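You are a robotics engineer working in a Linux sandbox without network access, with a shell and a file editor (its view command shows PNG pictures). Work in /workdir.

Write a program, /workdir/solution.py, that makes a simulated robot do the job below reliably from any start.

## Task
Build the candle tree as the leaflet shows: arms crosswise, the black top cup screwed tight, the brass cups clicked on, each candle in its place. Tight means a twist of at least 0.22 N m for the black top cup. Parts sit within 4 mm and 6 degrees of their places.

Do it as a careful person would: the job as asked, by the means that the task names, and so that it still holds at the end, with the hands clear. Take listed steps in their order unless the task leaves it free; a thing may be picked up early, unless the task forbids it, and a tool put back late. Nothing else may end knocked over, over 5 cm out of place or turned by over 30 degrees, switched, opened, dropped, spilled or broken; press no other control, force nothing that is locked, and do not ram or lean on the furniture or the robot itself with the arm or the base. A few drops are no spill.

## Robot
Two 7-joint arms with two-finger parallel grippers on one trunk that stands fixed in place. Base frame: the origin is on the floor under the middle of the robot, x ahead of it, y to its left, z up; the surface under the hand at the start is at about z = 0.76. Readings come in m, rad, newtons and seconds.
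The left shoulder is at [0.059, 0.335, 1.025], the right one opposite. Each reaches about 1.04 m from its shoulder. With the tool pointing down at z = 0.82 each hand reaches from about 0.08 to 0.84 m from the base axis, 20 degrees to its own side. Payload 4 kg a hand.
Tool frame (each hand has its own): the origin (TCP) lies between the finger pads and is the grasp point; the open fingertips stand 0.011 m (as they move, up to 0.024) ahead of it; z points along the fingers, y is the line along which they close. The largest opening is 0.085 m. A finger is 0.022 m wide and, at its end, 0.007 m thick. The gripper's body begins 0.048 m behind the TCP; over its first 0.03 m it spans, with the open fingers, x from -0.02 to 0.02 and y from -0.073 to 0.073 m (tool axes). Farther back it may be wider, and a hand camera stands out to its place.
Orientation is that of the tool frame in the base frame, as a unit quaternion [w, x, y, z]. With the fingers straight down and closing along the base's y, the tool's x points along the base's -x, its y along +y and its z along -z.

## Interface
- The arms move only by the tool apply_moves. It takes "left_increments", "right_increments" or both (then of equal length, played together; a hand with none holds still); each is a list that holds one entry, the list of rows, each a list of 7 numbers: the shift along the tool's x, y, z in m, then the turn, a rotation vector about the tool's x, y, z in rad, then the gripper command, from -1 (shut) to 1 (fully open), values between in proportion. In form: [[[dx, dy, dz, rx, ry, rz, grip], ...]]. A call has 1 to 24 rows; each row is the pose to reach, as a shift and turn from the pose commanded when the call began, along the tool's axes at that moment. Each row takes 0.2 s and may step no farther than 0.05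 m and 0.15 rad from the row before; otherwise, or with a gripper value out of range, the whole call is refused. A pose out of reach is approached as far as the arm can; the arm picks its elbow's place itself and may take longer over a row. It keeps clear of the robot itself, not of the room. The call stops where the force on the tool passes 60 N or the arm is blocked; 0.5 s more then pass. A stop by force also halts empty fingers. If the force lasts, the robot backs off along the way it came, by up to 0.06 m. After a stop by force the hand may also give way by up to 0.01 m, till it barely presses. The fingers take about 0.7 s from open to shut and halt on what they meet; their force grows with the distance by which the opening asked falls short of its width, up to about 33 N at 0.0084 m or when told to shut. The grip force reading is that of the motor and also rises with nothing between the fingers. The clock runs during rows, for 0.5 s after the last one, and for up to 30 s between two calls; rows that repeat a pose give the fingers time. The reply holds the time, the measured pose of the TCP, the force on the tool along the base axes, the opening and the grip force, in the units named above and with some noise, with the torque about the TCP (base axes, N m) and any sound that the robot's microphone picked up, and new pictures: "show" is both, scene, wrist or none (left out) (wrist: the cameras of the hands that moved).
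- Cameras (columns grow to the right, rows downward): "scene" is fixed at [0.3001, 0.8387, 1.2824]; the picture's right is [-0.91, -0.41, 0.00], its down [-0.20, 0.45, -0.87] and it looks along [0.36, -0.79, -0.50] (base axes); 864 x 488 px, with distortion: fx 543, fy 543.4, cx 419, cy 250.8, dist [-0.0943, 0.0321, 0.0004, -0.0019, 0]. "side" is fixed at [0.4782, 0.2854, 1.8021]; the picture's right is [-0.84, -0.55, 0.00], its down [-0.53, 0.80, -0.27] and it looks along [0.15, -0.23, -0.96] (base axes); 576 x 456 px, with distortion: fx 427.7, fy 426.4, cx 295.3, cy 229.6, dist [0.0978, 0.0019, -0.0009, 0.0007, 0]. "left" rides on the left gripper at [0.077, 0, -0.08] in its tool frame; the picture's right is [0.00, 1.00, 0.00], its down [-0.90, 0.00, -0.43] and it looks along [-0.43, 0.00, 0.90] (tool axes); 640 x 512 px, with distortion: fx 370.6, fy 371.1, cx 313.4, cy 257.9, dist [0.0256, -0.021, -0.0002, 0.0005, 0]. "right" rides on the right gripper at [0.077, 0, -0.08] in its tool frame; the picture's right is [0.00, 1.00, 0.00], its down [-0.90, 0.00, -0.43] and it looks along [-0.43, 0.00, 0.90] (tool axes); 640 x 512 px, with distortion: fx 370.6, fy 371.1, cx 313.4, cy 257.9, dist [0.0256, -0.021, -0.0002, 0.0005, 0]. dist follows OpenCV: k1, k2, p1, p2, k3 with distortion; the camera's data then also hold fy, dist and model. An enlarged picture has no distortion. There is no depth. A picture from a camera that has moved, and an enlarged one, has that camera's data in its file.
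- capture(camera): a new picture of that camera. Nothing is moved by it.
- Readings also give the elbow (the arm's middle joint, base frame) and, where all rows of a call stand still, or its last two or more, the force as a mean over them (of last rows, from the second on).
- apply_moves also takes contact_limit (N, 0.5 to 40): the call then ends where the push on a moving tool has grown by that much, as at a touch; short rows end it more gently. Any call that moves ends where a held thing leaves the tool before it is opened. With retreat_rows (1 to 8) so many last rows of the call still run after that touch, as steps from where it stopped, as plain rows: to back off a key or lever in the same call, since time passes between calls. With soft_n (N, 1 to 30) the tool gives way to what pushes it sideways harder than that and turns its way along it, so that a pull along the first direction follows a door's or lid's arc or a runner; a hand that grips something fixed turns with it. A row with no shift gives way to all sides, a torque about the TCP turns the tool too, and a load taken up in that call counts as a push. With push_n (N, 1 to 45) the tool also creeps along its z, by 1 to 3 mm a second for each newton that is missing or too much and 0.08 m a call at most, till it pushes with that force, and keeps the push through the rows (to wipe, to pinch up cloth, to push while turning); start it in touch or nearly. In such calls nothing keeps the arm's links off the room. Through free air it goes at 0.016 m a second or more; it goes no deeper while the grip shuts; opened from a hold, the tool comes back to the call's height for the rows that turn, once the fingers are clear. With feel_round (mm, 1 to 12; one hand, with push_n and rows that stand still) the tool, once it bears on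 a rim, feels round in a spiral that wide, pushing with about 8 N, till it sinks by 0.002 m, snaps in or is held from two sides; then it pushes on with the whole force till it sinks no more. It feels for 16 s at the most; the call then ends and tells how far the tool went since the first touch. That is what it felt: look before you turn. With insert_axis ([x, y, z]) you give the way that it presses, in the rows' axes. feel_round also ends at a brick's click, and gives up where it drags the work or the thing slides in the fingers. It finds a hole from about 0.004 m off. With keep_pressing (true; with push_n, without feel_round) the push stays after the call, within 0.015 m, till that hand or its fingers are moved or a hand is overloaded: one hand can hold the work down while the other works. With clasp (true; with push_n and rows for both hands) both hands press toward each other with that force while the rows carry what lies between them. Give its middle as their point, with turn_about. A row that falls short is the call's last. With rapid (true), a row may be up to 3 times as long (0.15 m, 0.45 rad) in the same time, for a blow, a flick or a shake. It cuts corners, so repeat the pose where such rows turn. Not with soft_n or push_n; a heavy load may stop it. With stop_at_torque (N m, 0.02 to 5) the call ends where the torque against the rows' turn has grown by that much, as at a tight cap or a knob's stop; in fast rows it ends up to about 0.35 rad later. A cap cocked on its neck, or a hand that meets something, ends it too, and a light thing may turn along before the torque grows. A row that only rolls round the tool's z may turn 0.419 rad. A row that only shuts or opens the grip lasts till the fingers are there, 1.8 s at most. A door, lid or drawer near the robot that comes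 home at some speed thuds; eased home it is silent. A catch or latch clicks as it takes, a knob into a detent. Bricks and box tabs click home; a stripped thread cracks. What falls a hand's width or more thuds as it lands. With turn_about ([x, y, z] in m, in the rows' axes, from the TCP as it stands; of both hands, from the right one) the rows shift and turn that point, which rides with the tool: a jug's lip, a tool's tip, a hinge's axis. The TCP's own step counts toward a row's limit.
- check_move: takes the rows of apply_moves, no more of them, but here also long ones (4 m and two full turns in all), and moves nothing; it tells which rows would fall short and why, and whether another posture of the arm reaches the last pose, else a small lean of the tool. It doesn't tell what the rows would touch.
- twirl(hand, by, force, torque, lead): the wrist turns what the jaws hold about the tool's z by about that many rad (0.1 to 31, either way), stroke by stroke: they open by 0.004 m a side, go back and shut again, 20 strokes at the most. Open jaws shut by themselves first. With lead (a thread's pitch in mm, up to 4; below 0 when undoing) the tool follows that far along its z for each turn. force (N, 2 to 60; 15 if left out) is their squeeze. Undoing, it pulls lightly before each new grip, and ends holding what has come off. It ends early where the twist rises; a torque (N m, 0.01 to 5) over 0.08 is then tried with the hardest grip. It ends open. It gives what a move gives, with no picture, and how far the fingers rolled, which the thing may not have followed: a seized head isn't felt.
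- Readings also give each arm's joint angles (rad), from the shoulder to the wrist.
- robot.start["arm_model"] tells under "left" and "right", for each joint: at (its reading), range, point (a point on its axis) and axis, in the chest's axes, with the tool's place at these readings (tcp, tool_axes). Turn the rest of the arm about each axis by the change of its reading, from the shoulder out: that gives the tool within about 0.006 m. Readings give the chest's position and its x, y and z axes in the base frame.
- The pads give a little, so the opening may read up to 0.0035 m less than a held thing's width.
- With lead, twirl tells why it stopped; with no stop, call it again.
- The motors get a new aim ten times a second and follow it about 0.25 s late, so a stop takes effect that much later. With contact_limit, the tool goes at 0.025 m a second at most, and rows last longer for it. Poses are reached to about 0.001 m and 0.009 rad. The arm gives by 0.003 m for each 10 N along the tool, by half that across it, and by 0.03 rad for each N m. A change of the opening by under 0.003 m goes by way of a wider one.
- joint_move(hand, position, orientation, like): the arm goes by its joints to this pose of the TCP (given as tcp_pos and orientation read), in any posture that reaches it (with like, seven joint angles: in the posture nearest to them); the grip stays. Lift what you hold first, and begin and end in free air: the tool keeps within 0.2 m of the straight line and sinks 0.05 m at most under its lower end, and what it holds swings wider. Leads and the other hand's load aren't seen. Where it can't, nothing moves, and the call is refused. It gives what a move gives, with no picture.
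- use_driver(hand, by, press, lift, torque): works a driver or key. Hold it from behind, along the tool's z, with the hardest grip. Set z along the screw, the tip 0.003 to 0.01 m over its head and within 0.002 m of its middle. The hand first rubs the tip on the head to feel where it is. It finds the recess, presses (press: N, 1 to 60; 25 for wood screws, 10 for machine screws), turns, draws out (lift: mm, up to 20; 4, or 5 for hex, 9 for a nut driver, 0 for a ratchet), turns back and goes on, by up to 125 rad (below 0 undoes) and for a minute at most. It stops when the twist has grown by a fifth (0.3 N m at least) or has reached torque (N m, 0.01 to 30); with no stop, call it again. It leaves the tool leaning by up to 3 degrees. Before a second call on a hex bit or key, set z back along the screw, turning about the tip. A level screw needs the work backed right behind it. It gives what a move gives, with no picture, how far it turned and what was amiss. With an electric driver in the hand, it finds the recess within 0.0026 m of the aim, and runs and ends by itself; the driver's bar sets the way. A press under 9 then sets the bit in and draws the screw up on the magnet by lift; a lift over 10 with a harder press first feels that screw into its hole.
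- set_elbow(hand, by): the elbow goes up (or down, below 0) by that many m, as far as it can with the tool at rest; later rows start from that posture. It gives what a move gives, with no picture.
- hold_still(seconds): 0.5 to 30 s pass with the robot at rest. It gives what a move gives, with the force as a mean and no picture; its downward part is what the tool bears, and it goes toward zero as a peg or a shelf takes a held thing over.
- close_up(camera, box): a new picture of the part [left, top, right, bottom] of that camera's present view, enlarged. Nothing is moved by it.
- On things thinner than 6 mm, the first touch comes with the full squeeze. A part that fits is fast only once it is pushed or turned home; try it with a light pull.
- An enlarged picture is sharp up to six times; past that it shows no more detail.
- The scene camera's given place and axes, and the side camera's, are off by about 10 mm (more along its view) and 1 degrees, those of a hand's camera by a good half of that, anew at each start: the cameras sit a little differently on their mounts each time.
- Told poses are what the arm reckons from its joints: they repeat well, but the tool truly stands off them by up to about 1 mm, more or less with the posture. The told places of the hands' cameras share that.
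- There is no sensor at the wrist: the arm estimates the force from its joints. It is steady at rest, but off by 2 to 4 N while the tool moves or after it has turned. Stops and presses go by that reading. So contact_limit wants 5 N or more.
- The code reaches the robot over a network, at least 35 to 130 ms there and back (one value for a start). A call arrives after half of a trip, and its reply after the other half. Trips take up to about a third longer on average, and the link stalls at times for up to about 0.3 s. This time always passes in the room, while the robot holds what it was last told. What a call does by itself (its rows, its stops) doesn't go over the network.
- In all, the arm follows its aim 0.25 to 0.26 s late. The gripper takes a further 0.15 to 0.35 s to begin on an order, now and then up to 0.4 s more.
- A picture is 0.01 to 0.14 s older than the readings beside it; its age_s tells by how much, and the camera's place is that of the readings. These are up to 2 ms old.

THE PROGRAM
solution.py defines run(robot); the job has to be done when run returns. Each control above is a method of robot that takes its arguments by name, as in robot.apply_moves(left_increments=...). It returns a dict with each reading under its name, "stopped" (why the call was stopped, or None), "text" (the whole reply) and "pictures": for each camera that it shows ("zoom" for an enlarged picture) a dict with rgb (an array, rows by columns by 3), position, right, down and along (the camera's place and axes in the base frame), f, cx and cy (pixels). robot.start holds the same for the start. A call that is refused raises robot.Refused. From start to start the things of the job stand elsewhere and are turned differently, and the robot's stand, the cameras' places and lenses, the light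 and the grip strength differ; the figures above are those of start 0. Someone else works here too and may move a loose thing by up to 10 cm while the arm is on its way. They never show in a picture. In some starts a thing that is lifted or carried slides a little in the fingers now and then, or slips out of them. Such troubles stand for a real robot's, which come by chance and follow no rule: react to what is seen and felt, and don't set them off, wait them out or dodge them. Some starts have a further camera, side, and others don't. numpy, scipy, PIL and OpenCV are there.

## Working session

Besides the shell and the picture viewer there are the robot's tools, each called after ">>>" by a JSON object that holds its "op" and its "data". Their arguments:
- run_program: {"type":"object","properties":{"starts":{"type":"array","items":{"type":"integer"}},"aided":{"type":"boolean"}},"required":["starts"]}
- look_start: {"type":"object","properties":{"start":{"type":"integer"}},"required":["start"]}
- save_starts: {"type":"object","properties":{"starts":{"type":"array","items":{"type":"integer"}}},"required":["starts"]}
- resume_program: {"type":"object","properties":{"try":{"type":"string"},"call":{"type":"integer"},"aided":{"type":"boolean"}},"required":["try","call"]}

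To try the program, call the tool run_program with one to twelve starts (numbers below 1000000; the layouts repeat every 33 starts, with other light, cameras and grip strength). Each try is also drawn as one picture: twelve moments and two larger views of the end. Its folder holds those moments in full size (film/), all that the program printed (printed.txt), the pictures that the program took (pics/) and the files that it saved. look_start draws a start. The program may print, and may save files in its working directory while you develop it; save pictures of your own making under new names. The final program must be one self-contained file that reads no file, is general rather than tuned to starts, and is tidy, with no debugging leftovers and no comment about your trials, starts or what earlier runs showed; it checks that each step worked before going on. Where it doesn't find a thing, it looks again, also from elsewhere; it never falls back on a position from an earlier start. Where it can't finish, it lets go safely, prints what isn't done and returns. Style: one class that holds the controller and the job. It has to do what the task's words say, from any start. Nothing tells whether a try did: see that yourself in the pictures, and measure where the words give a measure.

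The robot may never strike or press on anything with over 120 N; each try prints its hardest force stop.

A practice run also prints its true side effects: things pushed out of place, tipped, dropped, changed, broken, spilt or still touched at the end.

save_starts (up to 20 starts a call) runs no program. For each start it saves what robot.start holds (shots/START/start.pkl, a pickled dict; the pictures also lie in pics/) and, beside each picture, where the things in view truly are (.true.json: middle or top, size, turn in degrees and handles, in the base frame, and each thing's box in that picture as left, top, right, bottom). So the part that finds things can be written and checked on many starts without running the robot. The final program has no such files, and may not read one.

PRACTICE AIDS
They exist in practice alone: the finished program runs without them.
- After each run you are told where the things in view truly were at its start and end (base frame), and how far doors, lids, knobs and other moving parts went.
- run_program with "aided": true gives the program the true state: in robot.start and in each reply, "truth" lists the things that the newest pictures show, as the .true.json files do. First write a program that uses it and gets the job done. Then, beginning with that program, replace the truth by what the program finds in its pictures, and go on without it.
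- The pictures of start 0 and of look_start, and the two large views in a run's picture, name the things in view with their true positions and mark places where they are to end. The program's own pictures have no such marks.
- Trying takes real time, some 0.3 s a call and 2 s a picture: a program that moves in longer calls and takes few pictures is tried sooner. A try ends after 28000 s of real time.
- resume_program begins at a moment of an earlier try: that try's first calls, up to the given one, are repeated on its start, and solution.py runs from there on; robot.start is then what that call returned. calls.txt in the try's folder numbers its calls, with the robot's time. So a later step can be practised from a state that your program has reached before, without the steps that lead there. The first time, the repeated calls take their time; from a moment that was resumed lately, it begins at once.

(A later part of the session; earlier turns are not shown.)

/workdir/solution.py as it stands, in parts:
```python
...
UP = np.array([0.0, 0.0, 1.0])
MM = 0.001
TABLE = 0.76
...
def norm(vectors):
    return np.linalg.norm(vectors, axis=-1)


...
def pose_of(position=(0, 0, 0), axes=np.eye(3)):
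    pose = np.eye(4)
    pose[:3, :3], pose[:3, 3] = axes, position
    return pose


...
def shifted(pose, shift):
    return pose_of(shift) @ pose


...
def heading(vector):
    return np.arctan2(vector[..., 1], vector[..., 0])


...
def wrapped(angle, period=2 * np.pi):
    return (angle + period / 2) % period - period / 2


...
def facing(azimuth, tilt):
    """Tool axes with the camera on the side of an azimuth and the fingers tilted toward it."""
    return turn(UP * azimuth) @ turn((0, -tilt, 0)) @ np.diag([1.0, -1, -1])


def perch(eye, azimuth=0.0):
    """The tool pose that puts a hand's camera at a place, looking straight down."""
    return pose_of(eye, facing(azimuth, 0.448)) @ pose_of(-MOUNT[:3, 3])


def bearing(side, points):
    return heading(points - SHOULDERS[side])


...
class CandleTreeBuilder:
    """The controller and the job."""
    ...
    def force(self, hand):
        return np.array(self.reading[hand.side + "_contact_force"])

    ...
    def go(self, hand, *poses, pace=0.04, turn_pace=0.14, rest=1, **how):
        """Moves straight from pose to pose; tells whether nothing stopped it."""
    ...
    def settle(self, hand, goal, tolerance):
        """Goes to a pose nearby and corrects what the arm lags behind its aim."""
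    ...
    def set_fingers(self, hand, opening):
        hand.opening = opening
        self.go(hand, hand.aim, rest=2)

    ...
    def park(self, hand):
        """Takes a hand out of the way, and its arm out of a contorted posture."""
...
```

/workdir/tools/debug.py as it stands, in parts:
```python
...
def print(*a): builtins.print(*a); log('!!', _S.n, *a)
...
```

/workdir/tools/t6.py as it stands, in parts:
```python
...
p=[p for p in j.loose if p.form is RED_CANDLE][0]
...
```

View /workdir/runs/043_start318/film.png

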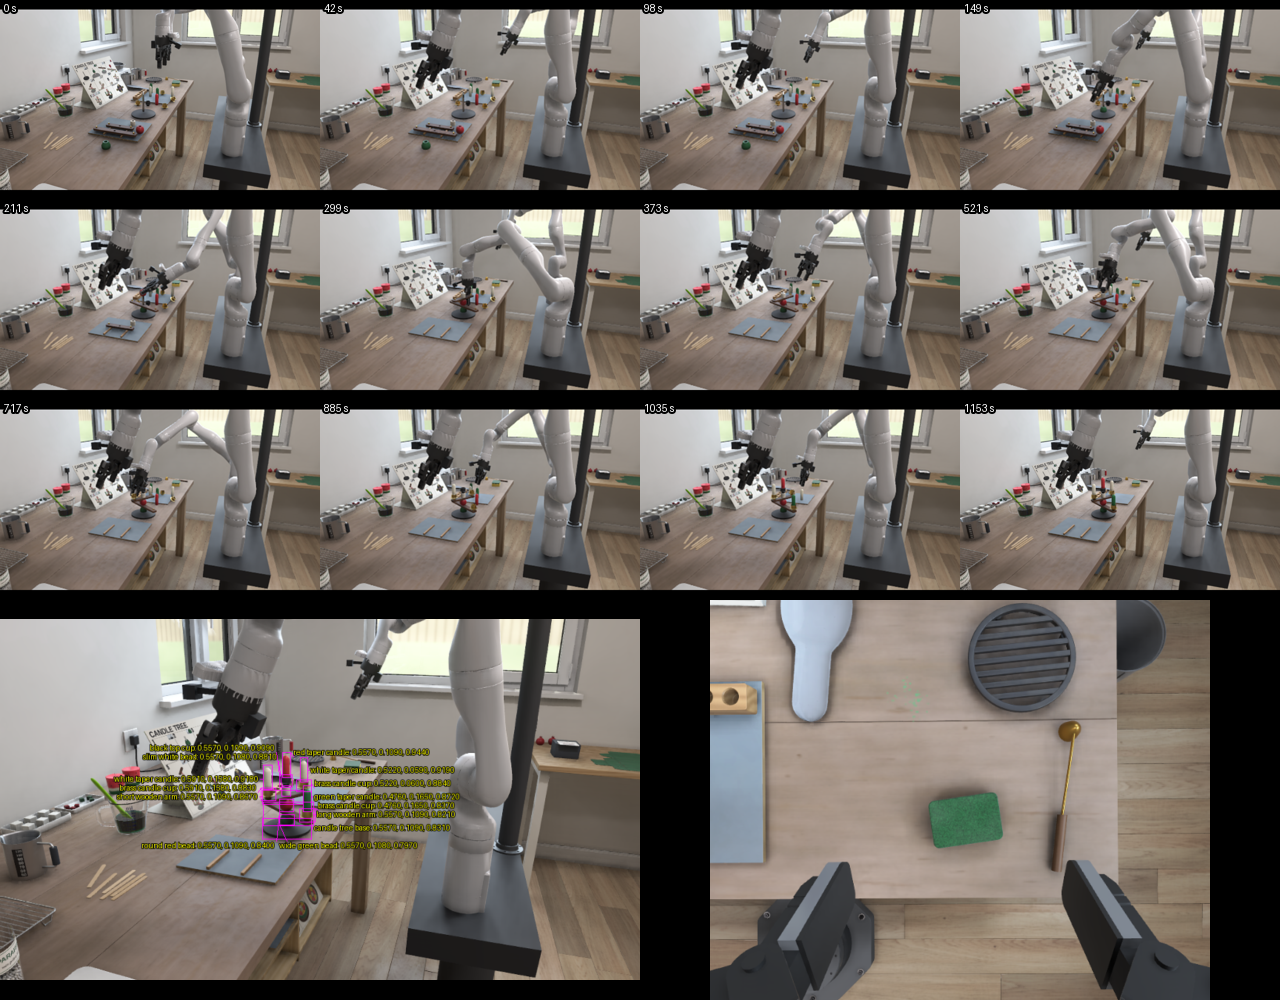

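```bash
cd /workdir && cat > exp/measure.py <<'EOF'


# ======================= measurement only =======================
def run(robot):
    if 'left_tcp_pos' not in robot.start: robot.start = robot.hold_still(seconds=0.5)
    s = CandleTreeBuilder(robot)
    def truth(*cams):
        T = {}
        for c in cams:
            for t in robot.capture(camera=c).get('truth') or []:
                T[(t['name'], tuple(np.round(t['centre'], 2)))] = t
        return list(T.values())
    def one(T, w): return [t for t in T if w in t['name']][0]
    L, R = s.hands['left'], s.hands['right']
    s.go(R, perch((0.55, -0.05, TABLE + 0.5)))
    T = truth('right', 'scene')
    print('TILTS', *['%s %s z%.4f;' % (' '.join(t['name'].split()[::2]), t['tilt'], t['centre'][2]) for t in T
                     if any(w in t['name'] for w in ('cup', 'taper', 'arm', 'bead'))])
    s.park(R)
    c = np.array(one(T, 'black top')['centre'])
    def down(h, p, z):
        return pose_of((p[0], p[1], z), facing(bearing(h.side, p), 0))
    # the red candle comes out with the left hand
    L.opening = 0.036
    s.go(L, down(L, c, 1.1)); s.go(L, down(L, c, 1.02)); s.settle(L, down(L, c, 0.975), MM)
    s.set_fingers(L, 0.0); s.go(L, down(L, c, 1.08), pace=0.015); s.go(L, down(L, c + (0, 0.3, 0), 1.08))
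    R.opening = 0.043
    s.go(R, down(R, c, 1.08)); s.go(R, down(R, c, 0.97)); s.settle(R, down(R, c, 0.894 + 0.0145 + 0.0235), MM)
    def rel():
        T = truth('right', 'scene')
        return '%.1f' % wrapped(one(T, 'black top')['yaw'] - one(T, 'tree base')['yaw'], 360)
    out = [rel()]
    for tq in (0.15, 0.22, 0.27, 0.33):
        s.reading = robot.twirl(hand='right', by=0.6, force=15, lead=1.25, torque=tq)
        out.append('%s:%s%s' % (tq, rel(), '' if 'torque asked' in s.reading['text'] else '(no stop)'))
        if 'torque asked' not in s.reading['text']:
            print(tq, [l[:250] for l in s.reading['text'].split('\n') if not l.startswith(('t:', 'left_', 'right_', 'chest'))])
    print('TIGHT', *out)
EOF
cat final_v2.py exp/measure.py > solution.py && python -c "import solution"; grep -h TIGHT runs/036*/printed.txt runs/041*/printed.txt
```

```text
TIGHT 117 0.15:117 0.22:117 0.27:117 0.33:118
TIGHT -158 0.15:-157 0.22:-157 0.27:-157 0.33:-157
TIGHT -177 0.15:-178 0.22:-177 0.27:-177 0.33:-177
TIGHT -154 0.15:-154 0.22:-154 0.27:-154 0.33:-154
TIGHT -96 0.15:-96 0.22:-96 0.27:-97 0.33:-96
TIGHT 41 0.15:41 0.22:41 0.27:41 0.33:41
TIGHT 124 0.15:124 0.22:124 0.27:124 0.33:124
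TIGHT 155 0.15:155 0.22:155 0.27:155 0.33:155(no stop)
TIGHT 105 0.15:105 0.22:105 0.27:105 0.33:105(no stop)
TIGHT -81 0.15:-81 0.22:-81 0.27:-81(no stop) 0.33:-81(no stop)
```

>>> {"op": "resume_program", "data": {"try": "043_start307", "call": 603, "aided": true}}

```text
start 307: the program ran to its end; ended at 1013 s after 28 calls; force stops 0; side effects: tree candle4 is still touched; picture: runs/044_start307/film.png
truly, at the start (base frame, m): candle tree base middle [0.593, 0.093, 0.831], turned -9.0 degrees; wide green bead middle [0.746, 0.159, 0.775], turned 149.0 degrees; round red bead middle [0.673, 0.257, 0.787], turned -92.0 degrees; slim white bead middle [0.789, 0.411, 0.782], turned -17.0 degrees; long wooden arm middle [0.651, 0.512, 0.778], turned 136.0 degrees; short wooden arm middle [0.646, 0.353, 0.786], turned 2.0 degrees; green taper candle middle [0.707, -0.305, 0.798], turned -157.0 degrees; green taper candle middle [0.727, -0.131, 0.807], turned 151.0 degrees; white taper candle middle [0.658, -0.213, 0.807], turned 103.0 degrees; white taper candle middle [0.744, -0.209, 0.807], turned -37.0 degrees; red taper candle middle [0.755, -0.255, 0.807], turned -105.0 degrees; black top cup middle [0.578, -0.029, 0.775], turned -114.0 degrees; brass candle cup middle [0.608, -0.157, 0.784], turned 71.0 degrees; brass candle cup middle [0.637, -0.28, 0.784], turned -121.0 degrees; brass candle cup middle [0.759, -0.033, 0.775], turned -123.0 degrees; brass candle cup middle [0.597, -0.357, 0.775], turned 132.0 degrees
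truly, at the end (base frame, m): candle tree base middle [0.594, 0.093, 0.831], turned -10.0 degrees; wide green bead middle [0.594, 0.093, 0.797], turned 126.0 degrees; round red bead middle [0.594, 0.093, 0.84], turned -106.0 degrees; slim white bead middle [0.594, 0.093, 0.881], turned -67.0 degrees; long wooden arm middle [0.594, 0.093, 0.821], turned 170.0 degrees; short wooden arm middle [0.594, 0.093, 0.867], turned -100.0 degrees; green taper candle middle [0.497, 0.11, 0.872], turned -107.0 degrees; green taper candle middle [0.69, 0.076, 0.872], turned 168.0 degrees; white taper candle middle [0.604, 0.152, 0.918], turned 131.0 degrees; white taper candle middle [0.584, 0.034, 0.918], turned -19.0 degrees; red taper candle middle [0.594, 0.393, 1.047], turned -4.0 degrees; black top cup middle [0.594, 0.093, 0.909], turned -164.0 degrees; brass candle cup middle [0.604, 0.152, 0.883], turned 61.0 degrees; brass candle cup middle [0.69, 0.076, 0.837], turned -58.0 degrees; brass candle cup middle [0.497, 0.11, 0.837], turned -97.0 degrees; brass candle cup middle [0.583, 0.034, 0.883], turned 172.0 degrees
TILTS wide bead 0 z0.7970; round bead 0 z0.8400; slim bead 0 z0.8810; long arm 0 z0.8210; short arm 0 z0.8670; green candle 0 z0.8720; green candle 0 z0.8720; white candle 0 z0.9180; white candle 0 z0.9180; red candle 0 z0.9440; black cup 0 z0.9090; brass cup 0 z0.8830; brass cup 0 z0.8370; brass cup 0 z0.8370; brass cup 0 z0.8830;
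0.33 ['fingers rolled: 0.593', 'strokes: 2']
TIGHT -154.0 0.15:-154.0 0.22:-154.0 0.27:-154.0 0.33:-154.0(no stop)
```

```bash
cd /workdir && cat >> exp/measure.py <<'EOF'
    odd = [np.array(t['centre']) for t in T if 'brass' in t['name'] and 'cup' in t['name'] and t['centre'][2] > 0.8835]
    for p in odd[:1]:
        s.go(R, down(R, c, 1.08), pace=0.02); s.park(R)
        q = np.array([0.52, 0.5, 0])
        s.go(L, down(L, q, 1.08), down(L, q, 0.86)); s.go(L, down(L, q, 0.829), pace=0.005); s.set_fingers(L, 0.036)
        s.go(L, down(L, q, 1.08), down(L, p, 1.08)); s.go(L, down(L, p, 1.0)); s.settle(L, down(L, p, 0.95), MM)
        s.set_fingers(L, 0.0); s.go(L, down(L, p, 1.08), pace=0.015); s.go(L, down(L, c + (0, 0.3, 0), 1.08))
        az = bearing('right', p); az += wrapped(heading(p - c) - az, np.pi)
        at = lambda z: pose_of((p[0], p[1], z), facing(az, 0))
        R.opening = 0.045
        s.go(R, at(1.08)); s.go(R, at(0.96)); s.settle(R, at(0.868 + 0.0145 + 0.0235), MM)
        s.set_fingers(R, 0.0); f0 = s.force(R)[2]; pulls = []
        for k in range(6):
            s.go(R, shifted(R.aim, UP * MM), rest=3)
            z = min((t for t in truth('right') if 'brass' in t['name']), key=lambda t: norm(t['centre'] - p))
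            pulls.append('%.1fN z%.3f t%s' % (s.force(R)[2] - f0, z['centre'][2], z['tilt']))
            if abs(s.force(R)[2] - f0) > 3: break
        print('PULL', *pulls, sep=' | ')
EOF
cat final_v2.py exp/measure.py > solution.py && python -c "import solution"
```

```text
(no output)
```

>>> {"op": "resume_program", "data": {"try": "043_start318", "call": 692, "aided": true}}

```text
start 318: the program ran to its end; ended at 1279 s after 49 calls; force stops 0; side effects: tree cup2 is still touched; tree candle2 is still touched; picture: runs/045_start318/film.png
truly, at the start (base frame, m): candle tree base middle [0.556, 0.11, 0.831], turned -117.0 degrees; wide green bead middle [0.58, 0.501, 0.775], turned -160.0 degrees; round red bead middle [0.485, 0.342, 0.787], turned -7.0 degrees; slim white bead middle [0.551, 0.274, 0.782], turned -73.0 degrees; long wooden arm middle [0.595, 0.39, 0.786], turned 0.0 degrees; short wooden arm middle [0.595, 0.335, 0.786], turned 0.0 degrees; green taper candle middle [0.643, -0.275, 0.807], turned 104.0 degrees; green taper candle middle [0.563, -0.177, 0.807], turned 159.0 degrees; white taper candle middle [0.622, -0.2, 0.807], turned -77.0 degrees; white taper candle middle [0.473, -0.245, 0.807], turned -171.0 degrees; red taper candle middle [0.534, -0.075, 0.798], turned -59.0 degrees; black top cup middle [0.584, -0.044, 0.775], turned -177.0 degrees; brass candle cup middle [0.452, -0.172, 0.777], turned -36.0 degrees; brass candle cup middle [0.647, -0.028, 0.775], turned -2.0 degrees; brass candle cup middle [0.552, -0.265, 0.784], turned -92.0 degrees; brass candle cup middle [0.468, -0.029, 0.775], turned 116.0 degrees
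truly, at the end (base frame, m): candle tree base middle [0.557, 0.109, 0.831], turned -124.0 degrees; wide green bead middle [0.557, 0.108, 0.797], turned 138.0 degrees; round red bead middle [0.557, 0.109, 0.84], turned -25.0 degrees; slim white bead middle [0.557, 0.108, 0.881], turned -127.0 degrees; long wooden arm middle [0.557, 0.109, 0.821], turned -35.0 degrees; short wooden arm middle [0.557, 0.109, 0.867], turned 55.0 degrees; green taper candle middle [0.476, 0.165, 0.872], turned 129.0 degrees; green taper candle middle [0.637, 0.053, 0.872], turned -171.0 degrees; white taper candle middle [0.559, 0.409, 1.049], turned -8.0 degrees; white taper candle middle [0.591, 0.158, 0.918], turned -99.0 degrees; red taper candle middle [0.52, 0.5, 0.798], turned 0.0 degrees; black top cup middle [0.557, 0.109, 0.909], turned 139.0 degrees; brass candle cup middle [0.476, 0.165, 0.837], turned -1.0 degrees; brass candle cup middle [0.637, 0.053, 0.837], turned 7.0 degrees; brass candle cup middle [0.522, 0.059, 0.884], turned -106.0 degrees; brass candle cup middle [0.591, 0.158, 0.883], turned 25.0 degrees
TILTS wide bead 0 z0.7970; round bead 0 z0.8400; slim bead 0 z0.8810; long arm 0 z0.8210; short arm 0 z0.8670; green candle 0 z0.8720; green candle 0 z0.8720; white candle 1 z0.9190; white candle 0 z0.9180; red candle 0 z0.9440; black cup 0 z0.9090; brass cup 0 z0.8370; brass cup 0 z0.8370; brass cup 1 z0.8840; brass cup 0 z0.8830;
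TIGHT -97.0 0.15:-97.0 0.22:-97.0 0.27:-97.0 0.33:-97.0
PULL | -2.4N z0.884 t1 | -5.5N z0.884 t1
```

```bash
cd /workdir && cp final_v2.py solution.py
```

```text
(no output)
```

```bash
cd /workdir && cat final_v2.py exp/measure.py > solution.py
```

```text
(no output)
```

>>> {"op": "resume_program", "data": {"try": "043_start313", "call": 681, "aided": true}}

```text
start 313: the program ran to its end; ended at 1161 s after 27 calls; force stops 0; side effects: tree candle4 is still touched; picture: runs/046_start313/film.png
truly, at the start (base frame, m): candle tree base middle [0.577, 0.103, 0.831], turned -164.0 degrees; wide green bead middle [0.652, -0.025, 0.775], turned 25.0 degrees; round red bead middle [0.448, 0.134, 0.778], turned -16.0 degrees; slim white bead middle [0.722, 0.243, 0.772], turned -111.0 degrees; long wooden arm middle [0.567, 0.5, 0.778], turned -44.0 degrees; short wooden arm middle [0.483, 0.341, 0.778], turned 172.0 degrees; green taper candle middle [0.77, -0.127, 0.77], turned -90.0 degrees; green taper candle middle [0.569, -0.183, 0.807], turned -45.0 degrees; white taper candle middle [0.6, -0.093, 0.807], turned 49.0 degrees; white taper candle middle [0.636, -0.179, 0.807], turned -140.0 degrees; red taper candle middle [0.773, -0.158, 0.77], turned 90.0 degrees; black top cup middle [0.505, -0.027, 0.775], turned 4.0 degrees; brass candle cup middle [0.503, -0.186, 0.784], turned -154.0 degrees; brass candle cup middle [0.477, -0.288, 0.784], turned 17.0 degrees; brass candle cup middle [0.611, -0.31, 0.775], turned 66.0 degrees; brass candle cup middle [0.62, -0.248, 0.784], turned -90.0 degrees
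truly, at the end (base frame, m): candle tree base middle [0.578, 0.103, 0.831], turned -165.0 degrees; wide green bead middle [0.577, 0.104, 0.797], turned 65.0 degrees; round red bead middle [0.579, 0.103, 0.84], turned 11.0 degrees; slim white bead middle [0.578, 0.103, 0.881], turned -124.0 degrees; long wooden arm middle [0.578, 0.102, 0.821], turned 16.0 degrees; short wooden arm middle [0.578, 0.102, 0.867], turned 105.0 degrees; green taper candle middle [0.484, 0.078, 0.872], turned 10.0 degrees; green taper candle middle [0.672, 0.128, 0.872], turned -24.0 degrees; white taper candle middle [0.563, 0.161, 0.918], turned 71.0 degrees; white taper candle middle [0.593, 0.045, 0.918], turned -111.0 degrees; red taper candle middle [0.576, 0.403, 1.049], turned -107.0 degrees; black top cup middle [0.578, 0.103, 0.909], turned -18.0 degrees; brass candle cup middle [0.563, 0.16, 0.883], turned 172.0 degrees; brass candle cup middle [0.672, 0.129, 0.837], turned 18.0 degrees; brass candle cup middle [0.593, 0.044, 0.883], turned 110.0 degrees; brass candle cup middle [0.483, 0.076, 0.837], turned -70.0 degrees
TILTS wide bead 0 z0.7970; round bead 0 z0.8400; slim bead 180 z0.8810; long arm 0 z0.8210; short arm 0 z0.8670; green candle 2 z0.8720; green candle 0 z0.8720; white candle 0 z0.9180; white candle 0 z0.9180; red candle 0 z0.9440; black cup 0 z0.9090; brass cup 0 z0.8830; brass cup 0 z0.8370; brass cup 0 z0.8830; brass cup 2 z0.8370;
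0.33 ['fingers rolled: 0.593', 'strokes: 1']
TIGHT 148.0 0.15:148.0 0.22:147.0 0.27:147.0 0.33:147.0(no stop)
```

>>> {"op": "resume_program", "data": {"try": "043_start308", "call": 658, "aided": true}}

```text
start 308: the program ran to its end; ended at 1127 s after 28 calls; force stops 0; side effects: tree candle4 is still touched; picture: runs/047_start308/film.png
truly, at the start (base frame, m): candle tree base middle [0.608, -0.016, 0.831], turned -93.0 degrees; wide green bead middle [0.445, 0.413, 0.78], turned 96.0 degrees; round red bead middle [0.446, 0.151, 0.778], turned -17.0 degrees; slim white bead middle [0.385, 0.241, 0.772], turned -74.0 degrees; long wooden arm middle [0.586, 0.435, 0.776], turned 157.0 degrees; short wooden arm middle [0.508, 0.295, 0.785], turned -12.0 degrees; green taper candle middle [0.435, -0.31, 0.807], turned 10.0 degrees; green taper candle middle [0.45, -0.215, 0.807], turned 164.0 degrees; white taper candle middle [0.727, -0.325, 0.77], turned -90.0 degrees; white taper candle middle [0.544, -0.175, 0.807], turned 34.0 degrees; red taper candle middle [0.604, -0.158, 0.807], turned 119.0 degrees; black top cup middle [0.484, -0.314, 0.784], turned 172.0 degrees; brass candle cup middle [0.381, -0.226, 0.775], turned -123.0 degrees; brass candle cup middle [0.481, 0.042, 0.775], turned 61.0 degrees; brass candle cup middle [0.459, -0.153, 0.784], turned -48.0 degrees; brass candle cup middle [0.461, -0.06, 0.775], turned -145.0 degrees
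truly, at the end (base frame, m): candle tree base middle [0.608, -0.017, 0.831], turned -95.0 degrees; wide green bead middle [0.608, -0.017, 0.797], turned 38.0 degrees; round red bead middle [0.608, -0.017, 0.84], turned -35.0 degrees; slim white bead middle [0.608, -0.017, 0.881], turned -132.0 degrees; long wooden arm middle [0.607, -0.017, 0.821], turned 84.0 degrees; short wooden arm middle [0.608, -0.017, 0.867], turned -6.0 degrees; green taper candle middle [0.598, -0.114, 0.872], turned 22.0 degrees; green taper candle middle [0.618, 0.081, 0.872], turned -164.0 degrees; white taper candle middle [0.548, -0.011, 0.918], turned -34.0 degrees; white taper candle middle [0.668, -0.023, 0.918], turned 38.0 degrees; red taper candle middle [0.608, 0.284, 1.049], turned 112.0 degrees; black top cup middle [0.608, -0.017, 0.909], turned 60.0 degrees; brass candle cup middle [0.548, -0.011, 0.883], turned -93.0 degrees; brass candle cup middle [0.668, -0.023, 0.883], turned 44.0 degrees; brass candle cup middle [0.597, -0.115, 0.837], turned 52.0 degrees; brass candle cup middle [0.617, 0.08, 0.837], turned -163.0 degrees
TILTS wide bead 0 z0.7970; round bead 0 z0.8400; slim bead 180 z0.8810; long arm 0 z0.8210; short arm 0 z0.8670; green candle 0 z0.8720; green candle 0 z0.8720; white candle 0 z0.9180; white candle 0 z0.9180; red candle 0 z0.9440; black cup 0 z0.9090; brass cup 0 z0.8830; brass cup 0 z0.8830; brass cup 0 z0.8370; brass cup 0 z0.8370;
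0.33 ['fingers rolled: 0.593', 'strokes: 2']
TIGHT 155.0 0.15:155.0 0.22:155.0 0.27:155.0 0.33:155.0(no stop)
```

```bash
cd /workdir && cp final_v2.py solution.py && cmp solution.py runs/043_start325/solution.py && echo "solution.py is the tried final build" && python -c "import solution; print(solution.run)"; grep -n -E "open\(|pickle|truth|imwrite" solution.py; grep -H -E "Setback|Not fitted" runs/040_*/printed.txt runs/043_*/printed.txt | uniq -c
```

```text
solution.py is the tried final build
<function run at 0x7f6572b31c60>
      1 runs/040_start231/printed.txt:Setback: the left arm came to its limits.
      1 runs/040_start232/printed.txt:Setback: the long arm slipped out of the fingers.
      1 runs/040_start254/printed.txt:Setback: the brass cup slipped out of the fingers.
      8 runs/040_start254/printed.txt:Setback: no brass cup is to be seen.
      1 runs/040_start254/printed.txt:Not fitted: brass cup, green candle, green candle, white candle, white candle, red candle.
      1 runs/040_start255/printed.txt:Setback: the long arm isn't where it was seen.
      1 runs/040_start260/printed.txt:Setback: the hand met something over the short arm.
      1 runs/040_start261/printed.txt:Setback: the white candle isn't where it was seen.
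      1 runs/043_start301/printed.txt:Setback: the brass cup isn't where it was seen.
      1 runs/043_start303/printed.txt:Setback: the brass cup isn't where it was seen.
      1 runs/043_start305/printed.txt:Setback: the black top cup isn't where it was seen.
      1 runs/043_start316/printed.txt:Setback: the brass cup slipped out of the fingers.
      1 runs/043_start317/printed.txt:Setback: the short arm slipped out of the fingers.
      1 runs/043_start318/printed.txt:Setback: the black top cup slipped out of the fingers.
      1 runs/043_start318/printed.txt:Setback: the right hand didn't get to its aim.
      1 runs/043_start325/printed.txt:Setback: the brass cup isn't where it was seen.
```

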